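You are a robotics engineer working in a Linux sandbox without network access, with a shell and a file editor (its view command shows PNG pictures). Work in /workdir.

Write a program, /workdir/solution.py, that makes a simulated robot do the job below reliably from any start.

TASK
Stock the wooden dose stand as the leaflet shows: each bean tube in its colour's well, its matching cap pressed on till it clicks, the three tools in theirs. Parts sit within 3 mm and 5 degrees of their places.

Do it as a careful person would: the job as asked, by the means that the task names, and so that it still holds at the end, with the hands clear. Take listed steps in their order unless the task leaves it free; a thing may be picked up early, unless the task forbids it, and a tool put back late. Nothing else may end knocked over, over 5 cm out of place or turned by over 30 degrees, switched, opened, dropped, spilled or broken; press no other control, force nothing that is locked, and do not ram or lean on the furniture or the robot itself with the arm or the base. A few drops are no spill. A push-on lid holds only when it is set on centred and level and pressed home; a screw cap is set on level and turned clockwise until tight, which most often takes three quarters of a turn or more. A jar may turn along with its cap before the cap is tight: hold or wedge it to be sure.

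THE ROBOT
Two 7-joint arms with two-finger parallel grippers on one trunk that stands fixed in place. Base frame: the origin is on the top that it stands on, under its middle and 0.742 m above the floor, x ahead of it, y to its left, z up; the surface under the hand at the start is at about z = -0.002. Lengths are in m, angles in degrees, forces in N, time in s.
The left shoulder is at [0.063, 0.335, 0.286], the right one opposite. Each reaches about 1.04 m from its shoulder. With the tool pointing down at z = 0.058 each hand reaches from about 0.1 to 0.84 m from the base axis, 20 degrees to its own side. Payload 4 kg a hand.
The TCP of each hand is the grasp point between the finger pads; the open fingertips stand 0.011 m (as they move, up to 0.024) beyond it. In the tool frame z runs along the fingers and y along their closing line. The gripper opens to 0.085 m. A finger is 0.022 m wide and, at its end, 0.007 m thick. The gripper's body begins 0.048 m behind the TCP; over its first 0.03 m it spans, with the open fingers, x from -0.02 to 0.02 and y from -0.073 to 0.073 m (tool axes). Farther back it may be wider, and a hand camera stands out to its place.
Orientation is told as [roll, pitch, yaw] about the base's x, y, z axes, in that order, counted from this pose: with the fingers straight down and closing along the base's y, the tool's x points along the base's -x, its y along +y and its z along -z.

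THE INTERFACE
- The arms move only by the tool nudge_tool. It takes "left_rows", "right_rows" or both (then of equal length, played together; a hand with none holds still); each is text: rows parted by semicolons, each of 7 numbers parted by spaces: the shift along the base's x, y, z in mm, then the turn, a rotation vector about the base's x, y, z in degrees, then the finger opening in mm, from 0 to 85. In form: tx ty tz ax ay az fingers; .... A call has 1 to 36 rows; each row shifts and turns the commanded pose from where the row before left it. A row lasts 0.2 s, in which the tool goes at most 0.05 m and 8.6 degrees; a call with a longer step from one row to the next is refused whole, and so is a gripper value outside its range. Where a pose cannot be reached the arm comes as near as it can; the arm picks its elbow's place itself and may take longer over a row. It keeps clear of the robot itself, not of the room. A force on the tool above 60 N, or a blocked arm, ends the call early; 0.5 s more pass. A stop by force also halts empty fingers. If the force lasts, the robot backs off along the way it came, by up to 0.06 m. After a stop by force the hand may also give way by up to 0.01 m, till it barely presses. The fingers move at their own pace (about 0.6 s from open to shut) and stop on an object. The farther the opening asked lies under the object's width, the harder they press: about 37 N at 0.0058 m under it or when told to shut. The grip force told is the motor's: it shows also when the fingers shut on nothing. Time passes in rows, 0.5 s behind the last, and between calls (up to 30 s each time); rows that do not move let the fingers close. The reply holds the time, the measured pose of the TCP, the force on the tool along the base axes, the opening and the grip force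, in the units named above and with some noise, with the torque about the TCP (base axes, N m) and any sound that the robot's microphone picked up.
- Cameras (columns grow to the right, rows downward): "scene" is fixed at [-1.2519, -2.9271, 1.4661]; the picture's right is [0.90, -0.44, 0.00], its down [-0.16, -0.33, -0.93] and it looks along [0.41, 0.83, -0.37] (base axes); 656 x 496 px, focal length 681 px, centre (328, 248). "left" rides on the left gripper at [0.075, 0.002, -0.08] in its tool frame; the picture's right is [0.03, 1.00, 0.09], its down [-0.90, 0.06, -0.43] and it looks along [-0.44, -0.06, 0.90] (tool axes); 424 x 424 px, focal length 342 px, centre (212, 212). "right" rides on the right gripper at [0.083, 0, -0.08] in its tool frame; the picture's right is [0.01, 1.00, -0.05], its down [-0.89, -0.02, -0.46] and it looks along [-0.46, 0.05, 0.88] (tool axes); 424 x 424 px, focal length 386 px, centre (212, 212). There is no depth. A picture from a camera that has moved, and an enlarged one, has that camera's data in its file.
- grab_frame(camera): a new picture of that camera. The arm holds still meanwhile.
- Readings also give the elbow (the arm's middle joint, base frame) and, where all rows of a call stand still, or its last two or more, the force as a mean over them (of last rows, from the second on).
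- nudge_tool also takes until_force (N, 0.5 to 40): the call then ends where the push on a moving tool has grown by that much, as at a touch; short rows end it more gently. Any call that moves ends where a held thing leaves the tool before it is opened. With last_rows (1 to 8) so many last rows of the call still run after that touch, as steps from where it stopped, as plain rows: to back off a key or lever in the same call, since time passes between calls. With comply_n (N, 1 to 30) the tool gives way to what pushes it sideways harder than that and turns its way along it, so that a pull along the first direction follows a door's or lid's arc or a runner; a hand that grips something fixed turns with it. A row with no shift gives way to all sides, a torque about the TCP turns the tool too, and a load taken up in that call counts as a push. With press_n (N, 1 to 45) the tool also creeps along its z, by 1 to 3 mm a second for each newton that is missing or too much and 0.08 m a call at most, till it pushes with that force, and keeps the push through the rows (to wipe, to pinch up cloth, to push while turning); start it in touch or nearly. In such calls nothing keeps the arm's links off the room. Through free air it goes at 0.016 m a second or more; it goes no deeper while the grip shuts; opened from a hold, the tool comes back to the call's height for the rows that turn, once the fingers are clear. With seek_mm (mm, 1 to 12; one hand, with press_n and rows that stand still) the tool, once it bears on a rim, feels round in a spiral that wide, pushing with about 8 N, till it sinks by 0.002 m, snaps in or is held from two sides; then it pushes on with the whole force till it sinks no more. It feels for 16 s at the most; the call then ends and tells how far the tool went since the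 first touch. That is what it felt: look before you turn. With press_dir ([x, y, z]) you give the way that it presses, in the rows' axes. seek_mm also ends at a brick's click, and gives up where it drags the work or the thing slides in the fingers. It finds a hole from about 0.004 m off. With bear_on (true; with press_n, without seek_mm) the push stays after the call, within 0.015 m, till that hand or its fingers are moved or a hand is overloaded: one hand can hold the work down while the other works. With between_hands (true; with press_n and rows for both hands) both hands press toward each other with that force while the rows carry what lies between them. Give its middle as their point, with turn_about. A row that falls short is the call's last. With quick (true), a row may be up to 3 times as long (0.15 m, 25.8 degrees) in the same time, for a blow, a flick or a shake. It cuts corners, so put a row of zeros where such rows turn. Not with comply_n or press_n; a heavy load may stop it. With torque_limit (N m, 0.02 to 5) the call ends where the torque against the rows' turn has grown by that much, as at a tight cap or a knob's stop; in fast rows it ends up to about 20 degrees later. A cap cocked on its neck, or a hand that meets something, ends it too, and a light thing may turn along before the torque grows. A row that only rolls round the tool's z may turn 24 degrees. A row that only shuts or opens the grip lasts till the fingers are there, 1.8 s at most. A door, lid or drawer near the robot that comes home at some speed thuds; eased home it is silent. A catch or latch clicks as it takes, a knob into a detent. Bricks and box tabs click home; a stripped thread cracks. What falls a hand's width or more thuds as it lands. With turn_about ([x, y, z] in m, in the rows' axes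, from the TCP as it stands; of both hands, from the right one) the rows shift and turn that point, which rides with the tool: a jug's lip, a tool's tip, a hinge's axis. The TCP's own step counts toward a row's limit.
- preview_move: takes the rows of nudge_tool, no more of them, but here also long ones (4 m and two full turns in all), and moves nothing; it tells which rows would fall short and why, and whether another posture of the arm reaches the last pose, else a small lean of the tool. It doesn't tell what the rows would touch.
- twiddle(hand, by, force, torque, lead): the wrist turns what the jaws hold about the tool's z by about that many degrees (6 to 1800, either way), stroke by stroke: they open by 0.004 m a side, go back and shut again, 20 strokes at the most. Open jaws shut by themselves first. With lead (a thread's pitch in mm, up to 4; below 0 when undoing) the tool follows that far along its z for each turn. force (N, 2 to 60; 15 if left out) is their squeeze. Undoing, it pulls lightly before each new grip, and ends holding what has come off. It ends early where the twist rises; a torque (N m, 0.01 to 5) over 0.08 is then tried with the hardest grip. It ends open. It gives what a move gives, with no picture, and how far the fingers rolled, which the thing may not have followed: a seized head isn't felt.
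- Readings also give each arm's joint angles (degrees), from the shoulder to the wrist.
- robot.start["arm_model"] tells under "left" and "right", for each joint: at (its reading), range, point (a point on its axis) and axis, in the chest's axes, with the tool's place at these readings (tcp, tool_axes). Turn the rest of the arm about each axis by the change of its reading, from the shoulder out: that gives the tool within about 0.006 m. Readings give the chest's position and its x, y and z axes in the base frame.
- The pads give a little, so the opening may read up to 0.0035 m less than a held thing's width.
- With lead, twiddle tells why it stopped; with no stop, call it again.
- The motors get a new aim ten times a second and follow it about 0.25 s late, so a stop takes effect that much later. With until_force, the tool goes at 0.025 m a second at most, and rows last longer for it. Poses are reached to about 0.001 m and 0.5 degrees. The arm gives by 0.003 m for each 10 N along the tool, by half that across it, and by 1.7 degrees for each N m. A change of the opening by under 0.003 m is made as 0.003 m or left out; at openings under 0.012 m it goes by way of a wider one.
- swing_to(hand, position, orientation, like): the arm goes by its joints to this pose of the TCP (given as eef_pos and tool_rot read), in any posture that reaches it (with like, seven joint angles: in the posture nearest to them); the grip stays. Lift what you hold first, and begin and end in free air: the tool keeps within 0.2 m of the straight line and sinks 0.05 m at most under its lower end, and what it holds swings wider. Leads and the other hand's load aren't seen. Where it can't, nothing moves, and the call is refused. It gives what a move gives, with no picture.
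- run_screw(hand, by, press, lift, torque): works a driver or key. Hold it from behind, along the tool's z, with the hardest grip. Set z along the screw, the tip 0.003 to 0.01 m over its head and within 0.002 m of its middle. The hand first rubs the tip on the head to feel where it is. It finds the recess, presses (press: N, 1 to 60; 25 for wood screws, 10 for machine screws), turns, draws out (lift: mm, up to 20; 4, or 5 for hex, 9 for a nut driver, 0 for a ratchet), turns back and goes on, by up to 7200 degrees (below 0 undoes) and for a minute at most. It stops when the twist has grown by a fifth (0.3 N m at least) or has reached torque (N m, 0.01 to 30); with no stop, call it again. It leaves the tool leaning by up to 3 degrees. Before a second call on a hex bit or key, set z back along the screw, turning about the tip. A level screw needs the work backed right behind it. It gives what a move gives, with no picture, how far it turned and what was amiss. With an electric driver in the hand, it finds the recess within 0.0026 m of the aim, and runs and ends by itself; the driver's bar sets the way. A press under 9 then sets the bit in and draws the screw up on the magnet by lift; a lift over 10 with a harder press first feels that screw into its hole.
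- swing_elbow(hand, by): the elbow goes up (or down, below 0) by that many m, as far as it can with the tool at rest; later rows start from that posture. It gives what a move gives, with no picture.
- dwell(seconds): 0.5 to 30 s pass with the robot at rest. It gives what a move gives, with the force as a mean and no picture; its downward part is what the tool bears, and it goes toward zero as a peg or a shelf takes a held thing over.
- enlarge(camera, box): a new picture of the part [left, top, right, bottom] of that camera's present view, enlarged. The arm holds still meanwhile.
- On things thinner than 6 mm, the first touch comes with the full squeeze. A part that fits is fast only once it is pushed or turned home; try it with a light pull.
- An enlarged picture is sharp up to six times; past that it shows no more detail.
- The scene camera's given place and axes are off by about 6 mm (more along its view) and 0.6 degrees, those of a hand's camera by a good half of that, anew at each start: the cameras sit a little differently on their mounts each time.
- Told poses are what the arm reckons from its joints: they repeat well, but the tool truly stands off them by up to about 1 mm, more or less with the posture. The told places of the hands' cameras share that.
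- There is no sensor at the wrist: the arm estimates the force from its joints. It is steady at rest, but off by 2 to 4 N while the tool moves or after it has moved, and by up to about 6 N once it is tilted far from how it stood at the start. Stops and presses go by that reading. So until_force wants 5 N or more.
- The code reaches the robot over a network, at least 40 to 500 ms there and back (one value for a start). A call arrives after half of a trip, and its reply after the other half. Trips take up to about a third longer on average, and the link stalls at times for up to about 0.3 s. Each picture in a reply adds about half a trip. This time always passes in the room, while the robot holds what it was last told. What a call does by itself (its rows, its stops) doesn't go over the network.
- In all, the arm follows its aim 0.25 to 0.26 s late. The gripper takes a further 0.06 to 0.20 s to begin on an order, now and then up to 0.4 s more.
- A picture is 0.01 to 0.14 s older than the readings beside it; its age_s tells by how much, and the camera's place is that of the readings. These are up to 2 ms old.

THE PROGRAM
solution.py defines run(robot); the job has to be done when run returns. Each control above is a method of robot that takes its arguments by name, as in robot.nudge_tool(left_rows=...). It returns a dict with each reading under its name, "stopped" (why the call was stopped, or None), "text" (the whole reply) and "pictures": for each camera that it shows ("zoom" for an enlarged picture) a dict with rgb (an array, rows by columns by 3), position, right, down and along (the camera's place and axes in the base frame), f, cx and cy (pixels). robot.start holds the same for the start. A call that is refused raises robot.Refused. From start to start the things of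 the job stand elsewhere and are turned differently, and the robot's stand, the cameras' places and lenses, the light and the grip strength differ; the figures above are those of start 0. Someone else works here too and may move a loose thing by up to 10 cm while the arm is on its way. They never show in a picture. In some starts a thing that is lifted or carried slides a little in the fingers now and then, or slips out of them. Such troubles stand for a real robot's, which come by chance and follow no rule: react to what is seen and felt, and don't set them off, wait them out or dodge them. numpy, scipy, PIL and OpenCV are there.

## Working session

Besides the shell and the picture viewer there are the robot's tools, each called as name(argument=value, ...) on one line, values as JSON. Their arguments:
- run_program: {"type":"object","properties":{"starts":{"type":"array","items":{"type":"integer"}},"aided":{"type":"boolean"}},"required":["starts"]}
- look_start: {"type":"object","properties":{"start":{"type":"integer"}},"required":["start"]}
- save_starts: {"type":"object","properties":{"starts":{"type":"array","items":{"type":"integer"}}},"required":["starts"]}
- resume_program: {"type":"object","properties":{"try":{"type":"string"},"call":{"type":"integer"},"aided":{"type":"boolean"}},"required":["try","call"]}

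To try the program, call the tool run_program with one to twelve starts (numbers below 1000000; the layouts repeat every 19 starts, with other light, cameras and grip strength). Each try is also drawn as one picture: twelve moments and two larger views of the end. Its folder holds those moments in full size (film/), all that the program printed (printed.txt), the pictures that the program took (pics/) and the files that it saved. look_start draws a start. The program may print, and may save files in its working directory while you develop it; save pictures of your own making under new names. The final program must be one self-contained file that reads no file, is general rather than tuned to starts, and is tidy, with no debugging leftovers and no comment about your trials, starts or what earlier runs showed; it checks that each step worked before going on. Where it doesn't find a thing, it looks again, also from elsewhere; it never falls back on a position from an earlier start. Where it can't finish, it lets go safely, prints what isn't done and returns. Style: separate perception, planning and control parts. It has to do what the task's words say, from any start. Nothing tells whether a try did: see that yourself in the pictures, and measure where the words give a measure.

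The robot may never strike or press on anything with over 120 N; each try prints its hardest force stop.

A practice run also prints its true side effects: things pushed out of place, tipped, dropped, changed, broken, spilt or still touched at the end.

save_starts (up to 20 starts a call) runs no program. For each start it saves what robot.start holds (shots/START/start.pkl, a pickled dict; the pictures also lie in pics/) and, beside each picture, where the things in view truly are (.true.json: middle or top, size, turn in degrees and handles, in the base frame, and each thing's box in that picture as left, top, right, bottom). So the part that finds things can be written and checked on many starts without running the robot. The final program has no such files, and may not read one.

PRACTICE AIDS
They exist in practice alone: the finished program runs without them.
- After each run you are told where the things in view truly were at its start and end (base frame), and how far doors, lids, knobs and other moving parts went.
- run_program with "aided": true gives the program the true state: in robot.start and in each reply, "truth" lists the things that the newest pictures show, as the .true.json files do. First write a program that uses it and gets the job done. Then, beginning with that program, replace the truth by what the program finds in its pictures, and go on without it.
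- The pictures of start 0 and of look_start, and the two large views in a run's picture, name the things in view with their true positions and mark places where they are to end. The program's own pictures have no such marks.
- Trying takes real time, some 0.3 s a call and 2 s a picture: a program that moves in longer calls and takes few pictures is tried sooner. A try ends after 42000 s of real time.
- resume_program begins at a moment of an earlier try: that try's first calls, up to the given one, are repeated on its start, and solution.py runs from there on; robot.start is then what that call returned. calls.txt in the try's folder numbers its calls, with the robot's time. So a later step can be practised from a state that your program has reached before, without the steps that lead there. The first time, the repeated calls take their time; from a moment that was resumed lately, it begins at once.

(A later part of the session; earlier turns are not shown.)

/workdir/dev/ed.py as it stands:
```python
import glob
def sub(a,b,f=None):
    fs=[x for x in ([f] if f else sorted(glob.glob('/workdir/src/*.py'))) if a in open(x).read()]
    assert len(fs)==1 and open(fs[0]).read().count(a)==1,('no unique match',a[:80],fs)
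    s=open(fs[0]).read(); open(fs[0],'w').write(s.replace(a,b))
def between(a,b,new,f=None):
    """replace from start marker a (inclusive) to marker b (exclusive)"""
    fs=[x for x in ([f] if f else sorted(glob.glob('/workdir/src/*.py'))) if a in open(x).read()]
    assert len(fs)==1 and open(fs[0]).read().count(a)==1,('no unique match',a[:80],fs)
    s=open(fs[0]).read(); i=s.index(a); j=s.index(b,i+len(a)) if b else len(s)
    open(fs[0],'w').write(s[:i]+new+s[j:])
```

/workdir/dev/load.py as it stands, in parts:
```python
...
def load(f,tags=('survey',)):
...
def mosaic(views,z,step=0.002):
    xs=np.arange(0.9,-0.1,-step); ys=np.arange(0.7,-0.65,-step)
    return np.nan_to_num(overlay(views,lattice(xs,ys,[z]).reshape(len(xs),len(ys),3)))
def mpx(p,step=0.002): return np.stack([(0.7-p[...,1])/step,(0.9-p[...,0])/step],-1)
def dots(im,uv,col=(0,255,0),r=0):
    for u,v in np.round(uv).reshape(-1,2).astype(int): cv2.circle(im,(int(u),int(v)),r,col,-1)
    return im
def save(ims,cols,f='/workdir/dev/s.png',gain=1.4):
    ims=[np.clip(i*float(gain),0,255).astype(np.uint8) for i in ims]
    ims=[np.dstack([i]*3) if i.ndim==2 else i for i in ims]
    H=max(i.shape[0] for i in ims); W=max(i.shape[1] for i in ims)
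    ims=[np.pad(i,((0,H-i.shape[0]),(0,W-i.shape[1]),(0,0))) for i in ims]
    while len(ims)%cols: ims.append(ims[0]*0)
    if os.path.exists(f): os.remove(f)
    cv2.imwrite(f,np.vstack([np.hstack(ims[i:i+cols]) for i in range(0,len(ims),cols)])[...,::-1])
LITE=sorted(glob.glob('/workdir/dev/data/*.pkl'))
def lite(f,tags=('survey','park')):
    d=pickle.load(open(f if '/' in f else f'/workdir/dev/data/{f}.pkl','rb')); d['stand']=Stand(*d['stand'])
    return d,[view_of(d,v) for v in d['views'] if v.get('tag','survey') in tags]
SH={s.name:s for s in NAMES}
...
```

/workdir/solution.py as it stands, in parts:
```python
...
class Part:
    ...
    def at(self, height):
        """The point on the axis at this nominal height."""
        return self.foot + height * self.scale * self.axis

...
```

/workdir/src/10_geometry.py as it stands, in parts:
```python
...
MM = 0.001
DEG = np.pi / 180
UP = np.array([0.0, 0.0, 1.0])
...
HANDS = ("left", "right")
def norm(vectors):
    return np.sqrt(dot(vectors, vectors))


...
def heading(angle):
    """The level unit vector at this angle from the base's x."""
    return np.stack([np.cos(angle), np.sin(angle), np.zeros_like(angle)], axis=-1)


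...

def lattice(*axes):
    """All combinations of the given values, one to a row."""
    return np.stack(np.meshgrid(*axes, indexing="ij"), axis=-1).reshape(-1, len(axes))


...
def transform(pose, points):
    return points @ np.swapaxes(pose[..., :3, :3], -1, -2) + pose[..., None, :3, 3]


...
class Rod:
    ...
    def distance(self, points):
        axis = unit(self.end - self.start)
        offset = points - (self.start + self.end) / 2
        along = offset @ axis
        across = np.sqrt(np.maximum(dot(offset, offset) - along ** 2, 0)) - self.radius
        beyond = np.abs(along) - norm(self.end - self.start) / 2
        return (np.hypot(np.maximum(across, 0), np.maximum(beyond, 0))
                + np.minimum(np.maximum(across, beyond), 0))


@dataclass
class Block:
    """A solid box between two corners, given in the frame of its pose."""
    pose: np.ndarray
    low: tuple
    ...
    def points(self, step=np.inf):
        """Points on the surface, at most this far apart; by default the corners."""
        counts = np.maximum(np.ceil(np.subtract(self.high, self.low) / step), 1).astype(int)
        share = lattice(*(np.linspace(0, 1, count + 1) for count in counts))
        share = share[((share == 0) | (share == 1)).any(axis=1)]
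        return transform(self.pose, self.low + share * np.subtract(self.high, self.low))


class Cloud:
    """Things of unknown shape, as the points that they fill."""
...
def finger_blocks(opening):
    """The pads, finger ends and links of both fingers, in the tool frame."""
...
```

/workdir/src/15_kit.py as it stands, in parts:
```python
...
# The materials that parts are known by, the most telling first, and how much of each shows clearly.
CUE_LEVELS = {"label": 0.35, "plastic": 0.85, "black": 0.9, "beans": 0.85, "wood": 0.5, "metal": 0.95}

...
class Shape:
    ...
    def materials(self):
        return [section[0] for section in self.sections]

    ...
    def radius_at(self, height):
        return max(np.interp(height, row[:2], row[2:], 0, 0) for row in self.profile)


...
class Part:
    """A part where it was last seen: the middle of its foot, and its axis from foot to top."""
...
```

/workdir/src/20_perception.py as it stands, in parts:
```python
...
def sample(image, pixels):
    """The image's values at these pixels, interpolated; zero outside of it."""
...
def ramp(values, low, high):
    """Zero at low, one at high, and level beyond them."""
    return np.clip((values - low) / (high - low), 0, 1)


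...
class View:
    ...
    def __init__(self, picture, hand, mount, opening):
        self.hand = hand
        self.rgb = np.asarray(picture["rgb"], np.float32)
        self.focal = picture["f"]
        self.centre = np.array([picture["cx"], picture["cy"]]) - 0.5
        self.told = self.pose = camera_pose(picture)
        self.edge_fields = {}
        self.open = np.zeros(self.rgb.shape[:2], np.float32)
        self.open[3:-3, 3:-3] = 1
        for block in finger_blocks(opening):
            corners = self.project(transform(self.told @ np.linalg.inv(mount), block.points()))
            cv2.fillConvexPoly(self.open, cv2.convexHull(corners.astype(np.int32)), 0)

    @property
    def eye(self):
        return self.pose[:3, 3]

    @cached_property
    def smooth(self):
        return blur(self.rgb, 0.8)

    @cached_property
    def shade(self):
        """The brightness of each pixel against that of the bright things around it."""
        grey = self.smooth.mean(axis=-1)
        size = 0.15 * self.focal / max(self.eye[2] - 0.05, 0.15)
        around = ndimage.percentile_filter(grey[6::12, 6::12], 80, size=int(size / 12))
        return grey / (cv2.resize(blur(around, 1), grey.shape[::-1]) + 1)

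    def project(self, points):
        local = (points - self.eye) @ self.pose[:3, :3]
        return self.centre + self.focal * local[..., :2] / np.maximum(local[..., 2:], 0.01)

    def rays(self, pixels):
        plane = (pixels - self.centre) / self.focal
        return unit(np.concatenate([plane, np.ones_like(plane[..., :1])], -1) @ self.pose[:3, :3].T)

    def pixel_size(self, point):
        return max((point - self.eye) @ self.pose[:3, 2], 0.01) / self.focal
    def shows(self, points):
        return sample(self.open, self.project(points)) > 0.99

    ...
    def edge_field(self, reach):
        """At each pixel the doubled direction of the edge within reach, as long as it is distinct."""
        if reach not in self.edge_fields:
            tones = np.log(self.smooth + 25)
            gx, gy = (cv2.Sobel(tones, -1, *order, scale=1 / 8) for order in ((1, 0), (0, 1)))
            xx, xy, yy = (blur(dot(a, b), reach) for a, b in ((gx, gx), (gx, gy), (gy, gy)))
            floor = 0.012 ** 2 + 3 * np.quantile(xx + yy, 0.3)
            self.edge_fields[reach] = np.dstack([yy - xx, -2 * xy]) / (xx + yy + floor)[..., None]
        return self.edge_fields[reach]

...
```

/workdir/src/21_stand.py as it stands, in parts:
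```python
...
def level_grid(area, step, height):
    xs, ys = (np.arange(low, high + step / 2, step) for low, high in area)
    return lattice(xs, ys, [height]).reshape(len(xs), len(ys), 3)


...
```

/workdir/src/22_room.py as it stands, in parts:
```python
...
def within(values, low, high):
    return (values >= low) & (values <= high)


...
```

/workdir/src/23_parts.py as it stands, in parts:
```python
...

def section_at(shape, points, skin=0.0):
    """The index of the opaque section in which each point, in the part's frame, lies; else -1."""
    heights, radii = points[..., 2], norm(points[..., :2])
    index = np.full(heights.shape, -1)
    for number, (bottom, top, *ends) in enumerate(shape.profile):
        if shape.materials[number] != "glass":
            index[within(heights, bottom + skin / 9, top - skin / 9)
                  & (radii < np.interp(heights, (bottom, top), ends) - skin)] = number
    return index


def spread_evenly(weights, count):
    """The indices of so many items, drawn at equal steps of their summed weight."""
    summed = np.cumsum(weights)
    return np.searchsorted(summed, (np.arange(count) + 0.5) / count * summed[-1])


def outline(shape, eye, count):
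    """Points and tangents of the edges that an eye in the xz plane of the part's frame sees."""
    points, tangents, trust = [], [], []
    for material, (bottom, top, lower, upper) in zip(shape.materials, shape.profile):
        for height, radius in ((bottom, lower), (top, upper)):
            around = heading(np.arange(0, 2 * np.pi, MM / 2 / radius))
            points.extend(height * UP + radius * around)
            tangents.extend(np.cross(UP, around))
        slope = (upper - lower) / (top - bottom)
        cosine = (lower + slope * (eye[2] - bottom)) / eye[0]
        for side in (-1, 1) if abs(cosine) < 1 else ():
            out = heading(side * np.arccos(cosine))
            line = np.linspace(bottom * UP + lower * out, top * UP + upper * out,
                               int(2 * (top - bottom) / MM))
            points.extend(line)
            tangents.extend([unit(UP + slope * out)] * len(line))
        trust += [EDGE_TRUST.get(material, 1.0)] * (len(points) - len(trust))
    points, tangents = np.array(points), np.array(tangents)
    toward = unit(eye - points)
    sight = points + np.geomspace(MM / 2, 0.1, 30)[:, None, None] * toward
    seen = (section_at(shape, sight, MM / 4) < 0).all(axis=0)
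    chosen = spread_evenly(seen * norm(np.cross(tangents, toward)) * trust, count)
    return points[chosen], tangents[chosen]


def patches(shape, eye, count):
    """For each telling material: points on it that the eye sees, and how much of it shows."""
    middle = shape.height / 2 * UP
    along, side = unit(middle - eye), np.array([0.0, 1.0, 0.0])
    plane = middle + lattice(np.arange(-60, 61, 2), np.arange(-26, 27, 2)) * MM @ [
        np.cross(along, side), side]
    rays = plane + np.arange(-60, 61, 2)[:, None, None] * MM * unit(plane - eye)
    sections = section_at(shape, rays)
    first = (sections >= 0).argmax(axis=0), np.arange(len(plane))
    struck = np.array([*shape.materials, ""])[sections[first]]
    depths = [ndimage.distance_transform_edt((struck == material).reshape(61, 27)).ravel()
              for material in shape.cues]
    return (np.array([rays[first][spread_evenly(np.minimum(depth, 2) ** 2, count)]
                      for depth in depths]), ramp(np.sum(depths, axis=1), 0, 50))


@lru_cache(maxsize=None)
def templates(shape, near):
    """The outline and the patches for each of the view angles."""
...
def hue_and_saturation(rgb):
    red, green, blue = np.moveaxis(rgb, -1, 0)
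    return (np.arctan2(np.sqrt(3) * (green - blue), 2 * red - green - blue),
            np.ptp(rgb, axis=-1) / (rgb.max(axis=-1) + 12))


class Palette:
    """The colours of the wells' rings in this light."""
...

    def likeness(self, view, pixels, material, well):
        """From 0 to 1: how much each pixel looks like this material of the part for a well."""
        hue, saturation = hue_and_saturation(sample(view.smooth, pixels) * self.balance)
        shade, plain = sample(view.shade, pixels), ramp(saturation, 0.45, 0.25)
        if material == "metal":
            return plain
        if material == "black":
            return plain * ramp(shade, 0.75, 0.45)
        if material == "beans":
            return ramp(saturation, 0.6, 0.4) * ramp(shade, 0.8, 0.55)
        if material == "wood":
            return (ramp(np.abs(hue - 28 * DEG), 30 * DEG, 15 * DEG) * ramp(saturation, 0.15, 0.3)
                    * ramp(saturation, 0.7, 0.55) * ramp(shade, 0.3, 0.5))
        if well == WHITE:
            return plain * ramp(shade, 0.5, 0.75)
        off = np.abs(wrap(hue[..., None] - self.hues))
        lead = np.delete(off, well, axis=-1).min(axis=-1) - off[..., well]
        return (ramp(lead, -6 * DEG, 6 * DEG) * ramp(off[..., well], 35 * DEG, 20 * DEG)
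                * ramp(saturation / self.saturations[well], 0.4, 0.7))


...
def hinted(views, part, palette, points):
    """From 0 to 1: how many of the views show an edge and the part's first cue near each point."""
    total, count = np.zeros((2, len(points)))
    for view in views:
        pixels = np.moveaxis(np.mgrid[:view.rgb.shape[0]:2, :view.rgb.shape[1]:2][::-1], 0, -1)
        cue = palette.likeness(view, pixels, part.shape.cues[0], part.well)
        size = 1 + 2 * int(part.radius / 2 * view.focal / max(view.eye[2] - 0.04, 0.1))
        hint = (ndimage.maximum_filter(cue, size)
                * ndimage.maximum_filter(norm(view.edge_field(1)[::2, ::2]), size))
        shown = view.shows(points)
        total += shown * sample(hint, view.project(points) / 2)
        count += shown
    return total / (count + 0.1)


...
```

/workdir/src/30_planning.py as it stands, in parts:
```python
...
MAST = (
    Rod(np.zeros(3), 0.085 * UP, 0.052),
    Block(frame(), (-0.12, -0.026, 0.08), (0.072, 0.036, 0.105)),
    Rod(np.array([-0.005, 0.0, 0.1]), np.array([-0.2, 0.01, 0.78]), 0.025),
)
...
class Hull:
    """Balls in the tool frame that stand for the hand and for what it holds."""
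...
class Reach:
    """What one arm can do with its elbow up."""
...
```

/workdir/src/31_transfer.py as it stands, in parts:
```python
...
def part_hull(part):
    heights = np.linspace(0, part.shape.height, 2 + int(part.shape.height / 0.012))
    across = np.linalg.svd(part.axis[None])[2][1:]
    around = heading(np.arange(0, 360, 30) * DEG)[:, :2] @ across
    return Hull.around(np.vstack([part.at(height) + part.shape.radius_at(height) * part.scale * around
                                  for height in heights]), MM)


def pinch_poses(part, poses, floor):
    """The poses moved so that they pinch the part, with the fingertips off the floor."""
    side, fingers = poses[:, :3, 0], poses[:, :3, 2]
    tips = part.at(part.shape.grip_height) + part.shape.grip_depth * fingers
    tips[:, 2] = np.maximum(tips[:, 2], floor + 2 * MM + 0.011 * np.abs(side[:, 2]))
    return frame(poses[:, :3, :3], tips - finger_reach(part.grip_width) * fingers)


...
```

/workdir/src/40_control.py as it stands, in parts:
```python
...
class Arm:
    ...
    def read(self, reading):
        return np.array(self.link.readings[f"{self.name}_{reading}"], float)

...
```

```bash
cd /workdir && python3 - <<'E'
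exec(open('/workdir/dev/ed.py').read())
between('def section_at(','def spread_evenly','''def filled(shape, points, materials, skin=0.0):
    """Whether each point, in the part's frame, lies inside one of these materials."""
    heights, radii = points[..., 2], norm(points[..., :2])
    return np.any([within(heights, bottom + skin / 9, top - skin / 9) & (material in materials)
                   & (radii < np.interp(heights, (bottom, top), ends) - skin)
                   for material, (bottom, top, *ends) in zip(shape.materials, shape.profile)], axis=0)


''')
sub("seen = (section_at(shape, sight, MM / 4) < 0).all(axis=0)","seen = ~filled(shape, sight, shape.cues, MM / 4).any(axis=0)")
between('    sections = section_at(shape, rays)','@lru_cache(maxsize=None)\ndef templates','''    spots, shares = [], []
    for cue in shape.cues:
        opaque = shape.cues if cue == "beans" else shape.materials
        struck = rays[filled(shape, rays, opaque).argmax(axis=0), np.arange(len(plane))]
        inset = ndimage.distance_transform_edt(filled(shape, struck, [cue]).reshape(61, 27)).ravel()
        spots.append(struck[spread_evenly(np.minimum(inset, 2) ** 2, count)])
        shares.append(ramp(inset.sum(), 0, 80))
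    return spots, shares


''')
sub('''ramp(np.abs(hue - 28 * DEG), 30 * DEG, 15 * DEG) * ramp(saturation, 0.15, 0.3)
                    * ramp(saturation, 0.7, 0.55) * ramp(shade, 0.3, 0.5))''','''ramp(np.abs(hue - 33 * DEG), 30 * DEG, 15 * DEG) * ramp(saturation, 0.1, 0.22)
                    * ramp(saturation, 0.65, 0.5) * ramp(shade, 0.18, 0.3))''')
sub("ramp(shade, 0.5, 0.75)","ramp(shade, 0.42, 0.62)")
sub("ramp(saturation, 0.45, 0.25)","ramp(saturation, 0.45, 0.28)")
sub('"label": 0.35','"label": 0.5')
E
python3 dev/close.py | grep -v 'true slide' | head -21; (python3 dev/srch.py 2 4 > /tmp/o1 2>&1 & python3 dev/srch.py 3 4 > /tmp/o2 2>&1; wait; cat /tmp/o1 /tmp/o2)
```

```text
('brush', 'after') 6 score [0.3  0.3  0.35] err [0.6 1.1] false [0.01 0.09 0.15]
('brush', 'down') 6 score [0.52 0.56 0.61] err [0.4 1. ] false [0.01 0.03 0.03]
('brush', 'hover') 6 score [0.2  0.32 0.47] err [0.4 1.1] false [0. 0. 0.]
('cap', 'after') 39 score [0.11 0.55 0.65] err [0.5 1.2] false [0.   0.18 0.33]
('cap', 'down') 41 score [0.7  0.73 0.79] err [0.6 1.7] false [0.   0.12 0.29]
('cap', 'hover') 41 score [0.79 0.8  0.83] err [0.5 1.5] false [0.   0.23 0.34]
('capW', 'after') 4 score [0.6  0.61 0.65] err [0.6 1.2] false [0.05 0.13 0.14]
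('capW', 'down') 6 score [0.45 0.45 0.52] err [1. 2.] false [0.05 0.16 0.2 ]
('capW', 'hover') 6 score [0.6  0.61 0.68] err [0.5 2.2] false [0.02 0.07 0.11]
('funnel', 'after') 5 score [0.71 0.75 0.82] err [0.6 3.5] false [-0.01  0.21  0.34]
('funnel', 'down') 6 score [0.6  0.62 0.65] err [0.7 1. ] false [-0.02  0.13  0.21]
('funnel', 'hover') 6 score [0.57 0.61 0.7 ] err [0.7 1.5] false [-0.02  0.02  0.04]
('mister', 'after') 6 score [0.28 0.38 0.48] err [0.8 1. ] false [0.03 0.07 0.08]
('mister', 'down') 7 score [0.5  0.52 0.58] err [1.  1.2] false [0.   0.03 0.07]
('mister', 'hover') 7 score [0.49 0.52 0.56] err [0.4 1.1] false [0.   0.05 0.12]
('tube', 'after') 39 score [0.24 0.35 0.5 ] err [0.4 3.8] false [0.   0.08 0.42]
('tube', 'down') 40 score [0.43 0.51 0.61] err [0.5 1.4] false [0.   0.02 0.22]
('tube', 'hover') 40 score [0.42 0.53 0.6 ] err [0.5 1.1] false [0.   0.   0.13]
('tubeW', 'after') 6 score [0.5  0.5  0.56] err [0.4 1.4] false [-0.01  0.01  0.03]
('tubeW', 'down') 6 score [0.2  0.29 0.56] err [0.6 0.9] false [0.01 0.06 0.08]
('tubeW', 'hover') 6 score [0.5  0.51 0.57] err [0.6 1. ] false [0.06 0.2  0.26]
009_12 59s t0 0.62/0.01 c0 0.83/0.20 n5183 t1 0.61/0.18 n9062 c1 0.77/0.55@0.33,-0.56 n12519 t2 0.63/0.02 c2 0.83/0.17 t3 0.56/0.10 c3 0.73/0.08 t4 0.60/0.06 c4 0.83/0.21 t5 0.48/0.10 c5 0.82/0.12 t6 0.65/0.24 n85131 c6 0.77/0.48@0.36,0.15 n105270 b8 0.50/0.04 n37150 m7 0.55/0.23 n38443 f9 0.76/0.37 n108601
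/009_5 61s t0 0.68/0.07 c0 0.84/0.26 n4852 t1 0.56/0.13 n8753 c1 0.85/0.48 n14327 t2 0.67/0.08 c2 0.80/0.26 t3 0.61/0.12 c3 0.84/0.18 t4 0.54/0.08 c4 0.81/0.22 t5 0.64/0.07 c5 0.86/0.22 t6 0.64/0.21 n96081 c6 0.69/0.49@0.42,0.27 n116600 b8 0.39/0.05 n36119 m7 0.55/0.14 n38252 f9 0.73/0.34 n120683
014_21 51s t0 0.66/0.07 c0 0.87/0.20 t1 0.62/0.24 n7327 c1 0.86/0.37 n10766 t2 0.65/0.07 c2 0.75/0.24 t3 0.64/0.05 c3 0.87/0.26 t4 0.63/0.02 c4 0.86/0.29 t5 0.61/0.08 c5 0.67/0.16 t6 0.64/0.30 n89985 c6 0.67/0.46@0.41,0.20 n106040 b8 0.38/0.06 n36908 m7 0.53/0.19 n37557 f9 0.73/0.38 n110851
014_34 32s t0 0.45/0.03 c0 0.86/0.11 t1 0.71/0.15 n8272 c1 0.81/0.49@0.39,-0.55 n10934 t2 0.67/0.22 c2 0.83/0.22 t3 0.62/0.06 c3 0.78/0.15 t4 0.55/0.05 c4 0.84/0.19 t5 0.55/0.14 c5 0.85/0.18 t6 0.61/0.24 n82606 c6 0.68/0.37 n96048 b8 0.42/0.08 n37234 m7 0.51/0.17 n37851 f9 0.67/0.35 n102709
009_14 57s t0 0.57/0.01 c0 0.86/0.18 n5804 t1 0.70/0.10 n9199 c1 0.81/0.44 n11547 t2 0.69/0.18 c2 0.81/0.23 n4213 t3 0.61/0.06 c3 0.80/0.19 t4 0.39/0.01 c4 0.77/0.20 t5 0.62/0.06 c5 0.85/0.23 t6 0.57/0.23 n94969 c6 0.71/0.47@0.41,0.19 n108458 b8 0.48/0.04 n34783 m7 0.55/0.15 n37074 f9 0.64/0.33 n115372
/009_6 52s t0 0.70/0.03 c0 0.89/0.19 n5386 t1 0.68/0.12 n8568 c1 0.85/0.65@0.52,-0.38 n14474 t2 0.65/0.04 c2 0.86/0.16 n4711 t3 0.57/0.06 c3 0.89/0.18 t4 0.34/0.03 c4 0.87/0.20 t5 0.51/0.04 c5 0.88/0.27 t6 0.59/0.21 n89233 c6 0.78/0.32 n107340 b8 0.40/0.03 n37175 m7 0.41/0.15 n39630 f9 0.70/0.43@0.18,0.37 n112123
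014_28 57s t0 0.60/0.02 c0 0.83/0.19 t1 0.63/0.14 n7192 c1 0.84/0.46 n9836 t2 0.62/0.01 c2 0.83/0.22 t3 0.52/0.24 c3 0.84/0.18 t4 0.61/0.14 c4 0.86/0.19 t5 0.52/0.03 c5 0.80/0.14 t6 0.67/0.30 n95194 c6 0.54/0.40@0.34,0.24 n110816 b8 0.37/0.08 n35824 m7 0.44/0.17 n36529 f9 0.62/0.38@0.24,0.22 n117304
```

```bash
cd /workdir && python3 - <<'E'
exec(open('/workdir/dev/ed.py').read())
sub('''        return (np.hypot(np.maximum(across, 0), np.maximum(beyond, 0))
                + np.minimum(np.maximum(across, beyond), 0))
''','''        return (np.hypot(np.maximum(across, 0), np.maximum(beyond, 0))
                + np.minimum(np.maximum(across, beyond), 0))

    def points(self):
        """Points on both rims."""
        rim = self.radius * circle(self.end - self.start)
        return np.vstack([self.start + rim, self.end + rim])
''')
sub('''def lattice(*axes):''','''def circle(axis, count=12):
    """Unit vectors all round an axis."""
    around = heading(np.linspace(0, 2 * np.pi, count, endpoint=False))
    return around[:, :2] @ np.linalg.svd(axis[None])[2][1:]


def lattice(*axes):''')
between('''    across = np.linalg.svd(part.axis[None])''','def pinch_poses','''    rim = part.scale * circle(part.axis)
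    return Hull.around(np.vstack([part.at(height) + part.shape.radius_at(height) * rim
                                  for height in heights]), MM)


''')
between('''        for block in finger_blocks(opening):
            corners''','''    @property
    def eye''','''        tool = self.told @ np.linalg.inv(mount)
        self.open *= 1 - self.silhouette(replace(block, pose=tool @ block.pose)
                                         for block in finger_blocks(opening))

''')
sub('''    def project(self, points):
''','''    @cached_property
    def gradients(self):
        tones = np.log(self.smooth + 25)
        return [cv2.Sobel(tones, -1, *order, scale=1 / 8) for order in ((1, 0), (0, 1))]

    def silhouette(self, solids):
        image = np.zeros(self.rgb.shape[:2], np.float32)
        for solid in solids:
            corners = self.project(solid.points()).astype(np.int32)
            cv2.fillConvexPoly(image, cv2.convexHull(corners), 1)
        return image

    def project(self, points):
''')
between('''            tones = np.log(self.smooth + 25)
            gx''','''            xx, xy''','''            gx, gy = self.gradients
''')
sub('''    def likeness(self, view, pixels''','''    def busy(self, view):
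        """One where a picture shows anything but the bare table: edges, colour or darkness."""
        _, saturation = hue_and_saturation(view.smooth * self.balance)
        slope = np.hypot(*norm(np.array(view.gradients)))
        marked = ((slope > 0.06) | (saturation > 0.33) | (view.shade < 0.4)).astype(np.float32)
        return cv2.erode(cv2.dilate(marked, np.ones((15, 15))), np.ones((13, 13)))

    def likeness(self, view, pixels''')
sub('''        hint = (ndimage.maximum_filter(cue, size)
                * ndimage.maximum_filter(norm(view.edge_field(1)[::2, ::2]), size))
''','''        hint = ndimage.maximum_filter(cue * palette.busy(view)[::2, ::2], size)
''')
E
cat > /tmp/a.py <<'E'
exec(open('/workdir/dev/load.py').read())
TP=pickle.load(open('/workdir/dev/true.pkl','rb')); RM=pickle.load(open('/workdir/dev/room.pkl','rb'))
def find_clutter(views,palette,known,floor):
    step=0.01
    points=lattice(np.arange(-0.02,0.8,step),np.arange(-0.7,0.6,step),floor+np.arange(0.015,0.3,step))
    votes=np.zeros(len(points))
    for view in views:
        explained=cv2.dilate(view.silhouette(known),np.ones((11,11)))
        busy=palette.busy(view); px=view.project(points); shown=view.shows(points)
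        votes+=shown*sample(busy*(1-explained),px)
        keep=~shown|(sample(busy,px)>0.5)
        points,votes=points[keep],votes[keep]
    return points[votes>1.5]
ims=[]
for f in LITE[int(sys.argv[1])::2][:8]:
    d,V=lite(f); s=d['stand']; pal=Palette(V,s); lf,ho=Block(*RM[f][1]),Block(*RM[f][2]); t0=time.time()
    R=[Reach(d['start']['arm_model'][h],np.array(d['start']['chest position'])) for h in HANDS]
    known=[s.block,lf,ho,*MAST,*R[0].column,*R[1].column]+[Part(SH[k[0]],s.scale,p,UP).rod for k,p in TP[f].items()]
    P=find_clutter(V,pal,known,s.table_height); P=P[(transform(np.linalg.inv(RM[f][0]),P)[:,:2]<-0.005).all(1)]; print(f,len(P),time.time()-t0)
    m=mosaic([v for v in V if v.eye[2]>0.4],s.table_height)*1.2
    for p in P[np.argsort(P[:,2])]: dots(m,mpx(p),(0,255,0) if p[2]<0.03 else (0,255,255) if p[2]<0.06 else (0,0,255) if p[2]<0.1 else (255,0,255) if p[2]<0.18 else (255,0,0),1)
    ims.append(m[20:480,30:])
save(ims,3,gain=1)
E
python3 /tmp/a.py 0
```

```text
/workdir/dev/data/009_0.pkl 4311 0.9762864112854004
/workdir/dev/data/009_12.pkl 3030 0.9960043430328369
/workdir/dev/data/009_16.pkl 6494 0.9130215644836426
/workdir/dev/data/009_5.pkl 4271 0.9135270118713379
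/workdir/dev/data/013_0.pkl 5272 0.8098702430725098
/workdir/dev/data/014_21.pkl 3566 0.8052413463592529
/workdir/dev/data/014_32.pkl 7721 0.8059201240539551
/workdir/dev/data/014_34.pkl 4696 0.8321800231933594
```

View /workdir/dev/s.png

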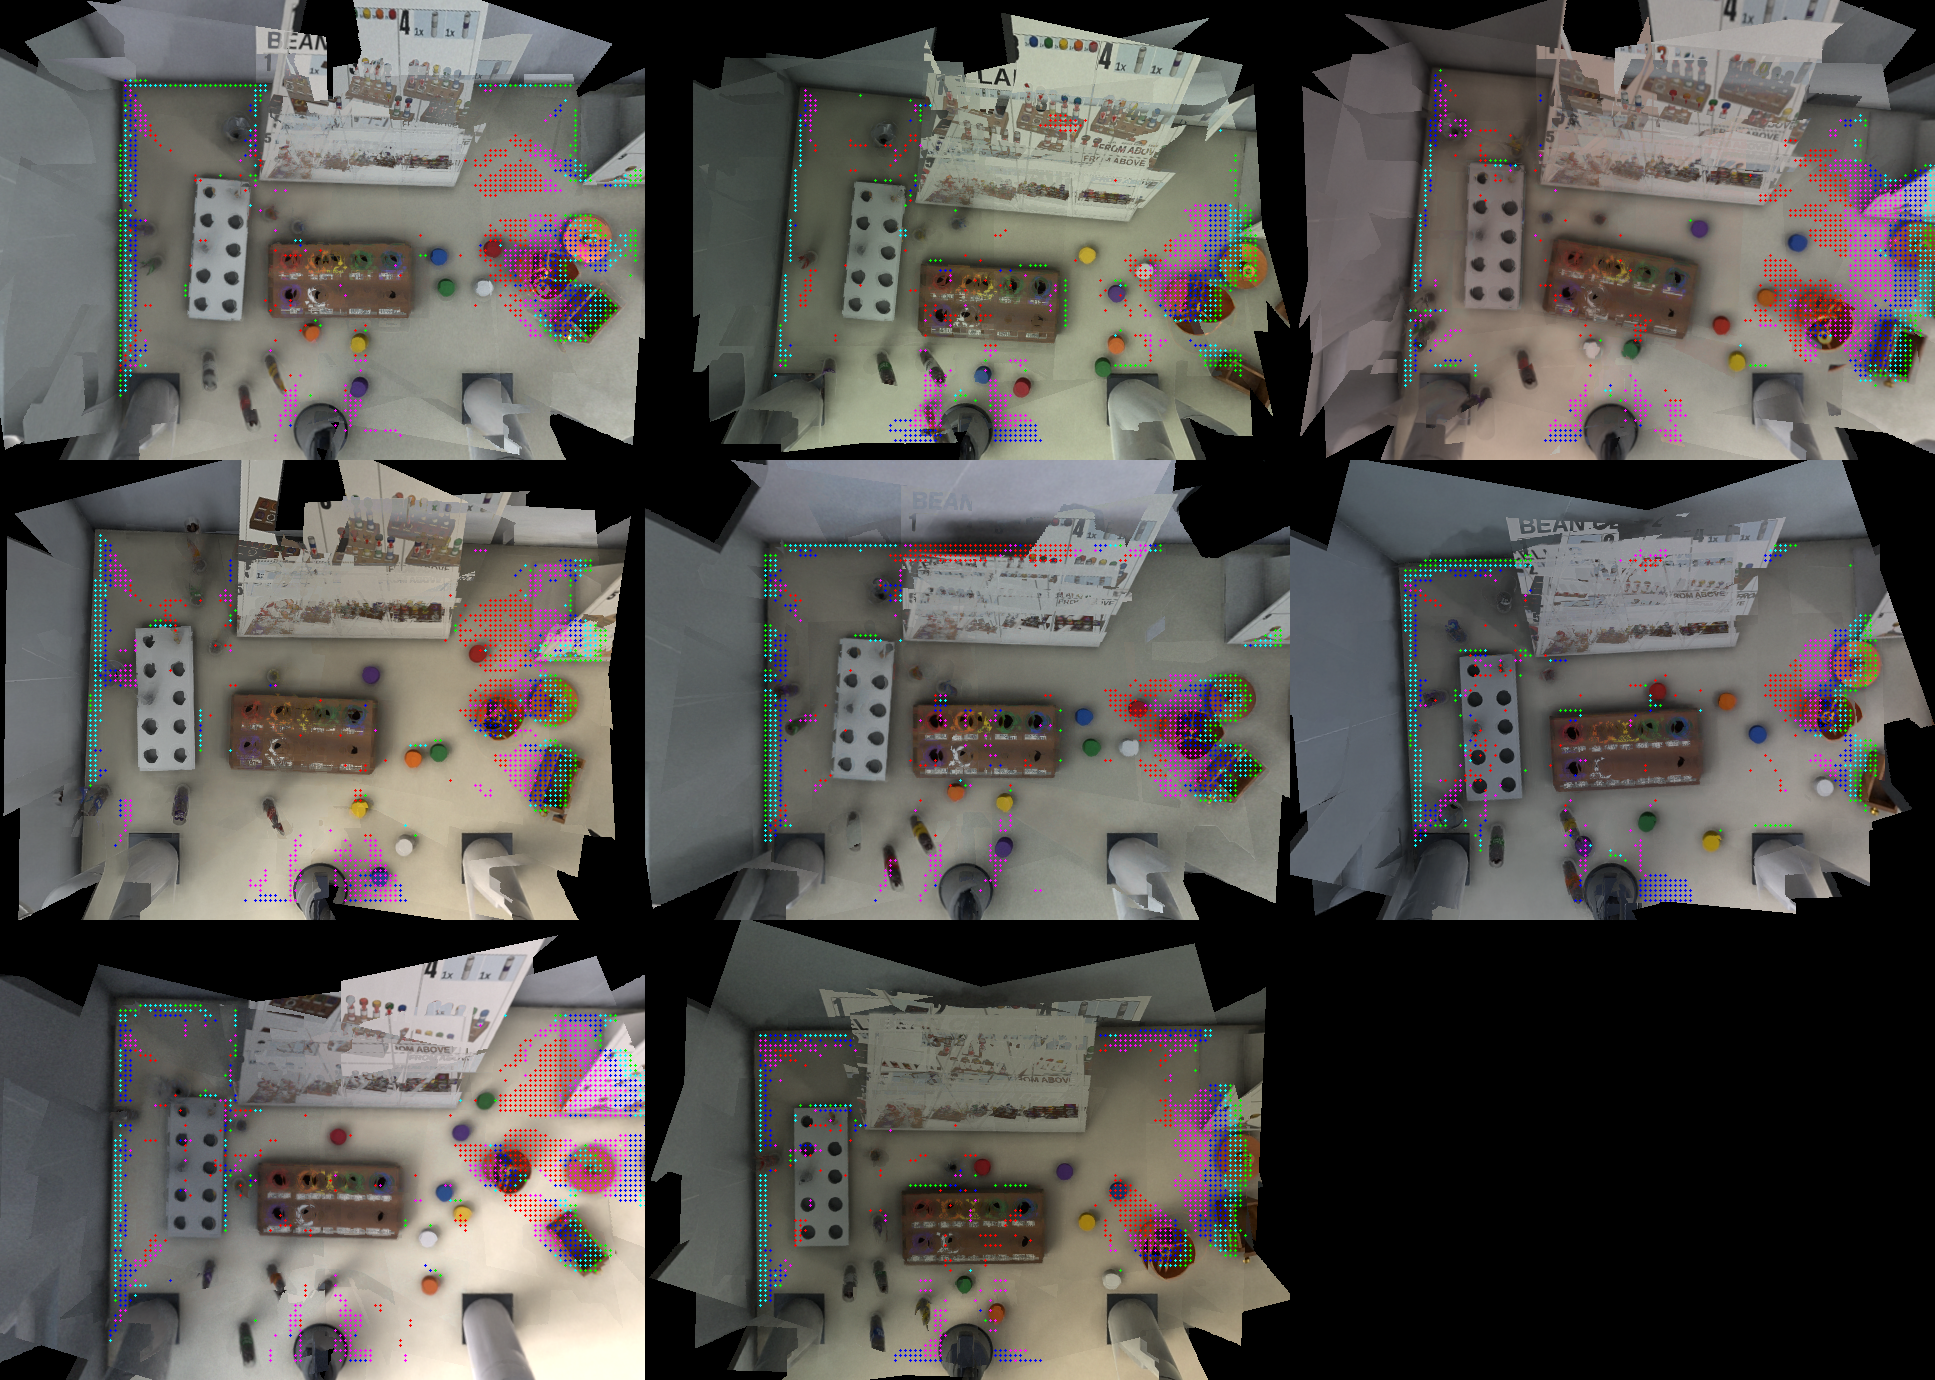

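```bash
cd /workdir && python3 - <<'E'
s=open('/tmp/a.py').read()
i=s.index('def find_clutter'); j=s.index('ims=[]')
new='''def find_clutter(views, palette, known, corner):
    """The other things on the table: the space above it through which no view sees it bare."""
    step = 0.01
    cells = level_grid(((0.0, 0.8), (-0.7, 0.6)), step, corner[2, 3] + 0.015)[:, :, None]
    cells = cells + np.arange(0, 0.28, step)[:, None] * UP
    taken = (transform(np.linalg.inv(corner), cells)[..., :2] < -0.04).all(axis=-1)
    votes = np.zeros(taken.shape)
    for view in views:
        pixels, shown = view.project(cells[taken]), view.shows(cells[taken])
        explained = cv2.dilate(view.silhouette(known), np.ones((11, 11)))
        votes[taken] += shown & (sample(explained, pixels) < 0.5)
        taken[taken] = ~shown | (sample(palette.busy(view), pixels) > 0.5)
    taken = ndimage.binary_opening(taken & (votes >= 2), np.ones((3, 3, 1)))
    return Cloud(cells[np.logical_and.accumulate(taken, axis=2)], step / 2)


'''
open('/workdir/src/24_clutter.py','w').write(new)
s=s[:i]+s[j:]
s=s.replace("P=find_clutter(V,pal,known,s.table_height); P=P[(transform(np.linalg.inv(RM[f][0]),P)[:,:2]<-0.005).all(1)];","P=find_clutter(V,pal,known,RM[f][0]).tree.data;").replace("[int(sys.argv[1])::2][:8]","").replace("m[20:480,30:]","m[50:470,300:]").replace("save(ims,3","save(ims,5").replace("print(f,len(P),time.time()-t0)","print(len(P),(P[:,1]>-0.1).sum(),end='; ')")
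open('/tmp/a.py','w').write(s)
E
python3 /tmp/a.py
```

```text
1878 0; 1746 0; 1259 0; 1622 0; 2578 0; 2158 0; 1285 0; 1382 0; 1975 0; 2420 0; 1181 0; 2252 0; 2804 0; 1705 0; 1784 0; 
```

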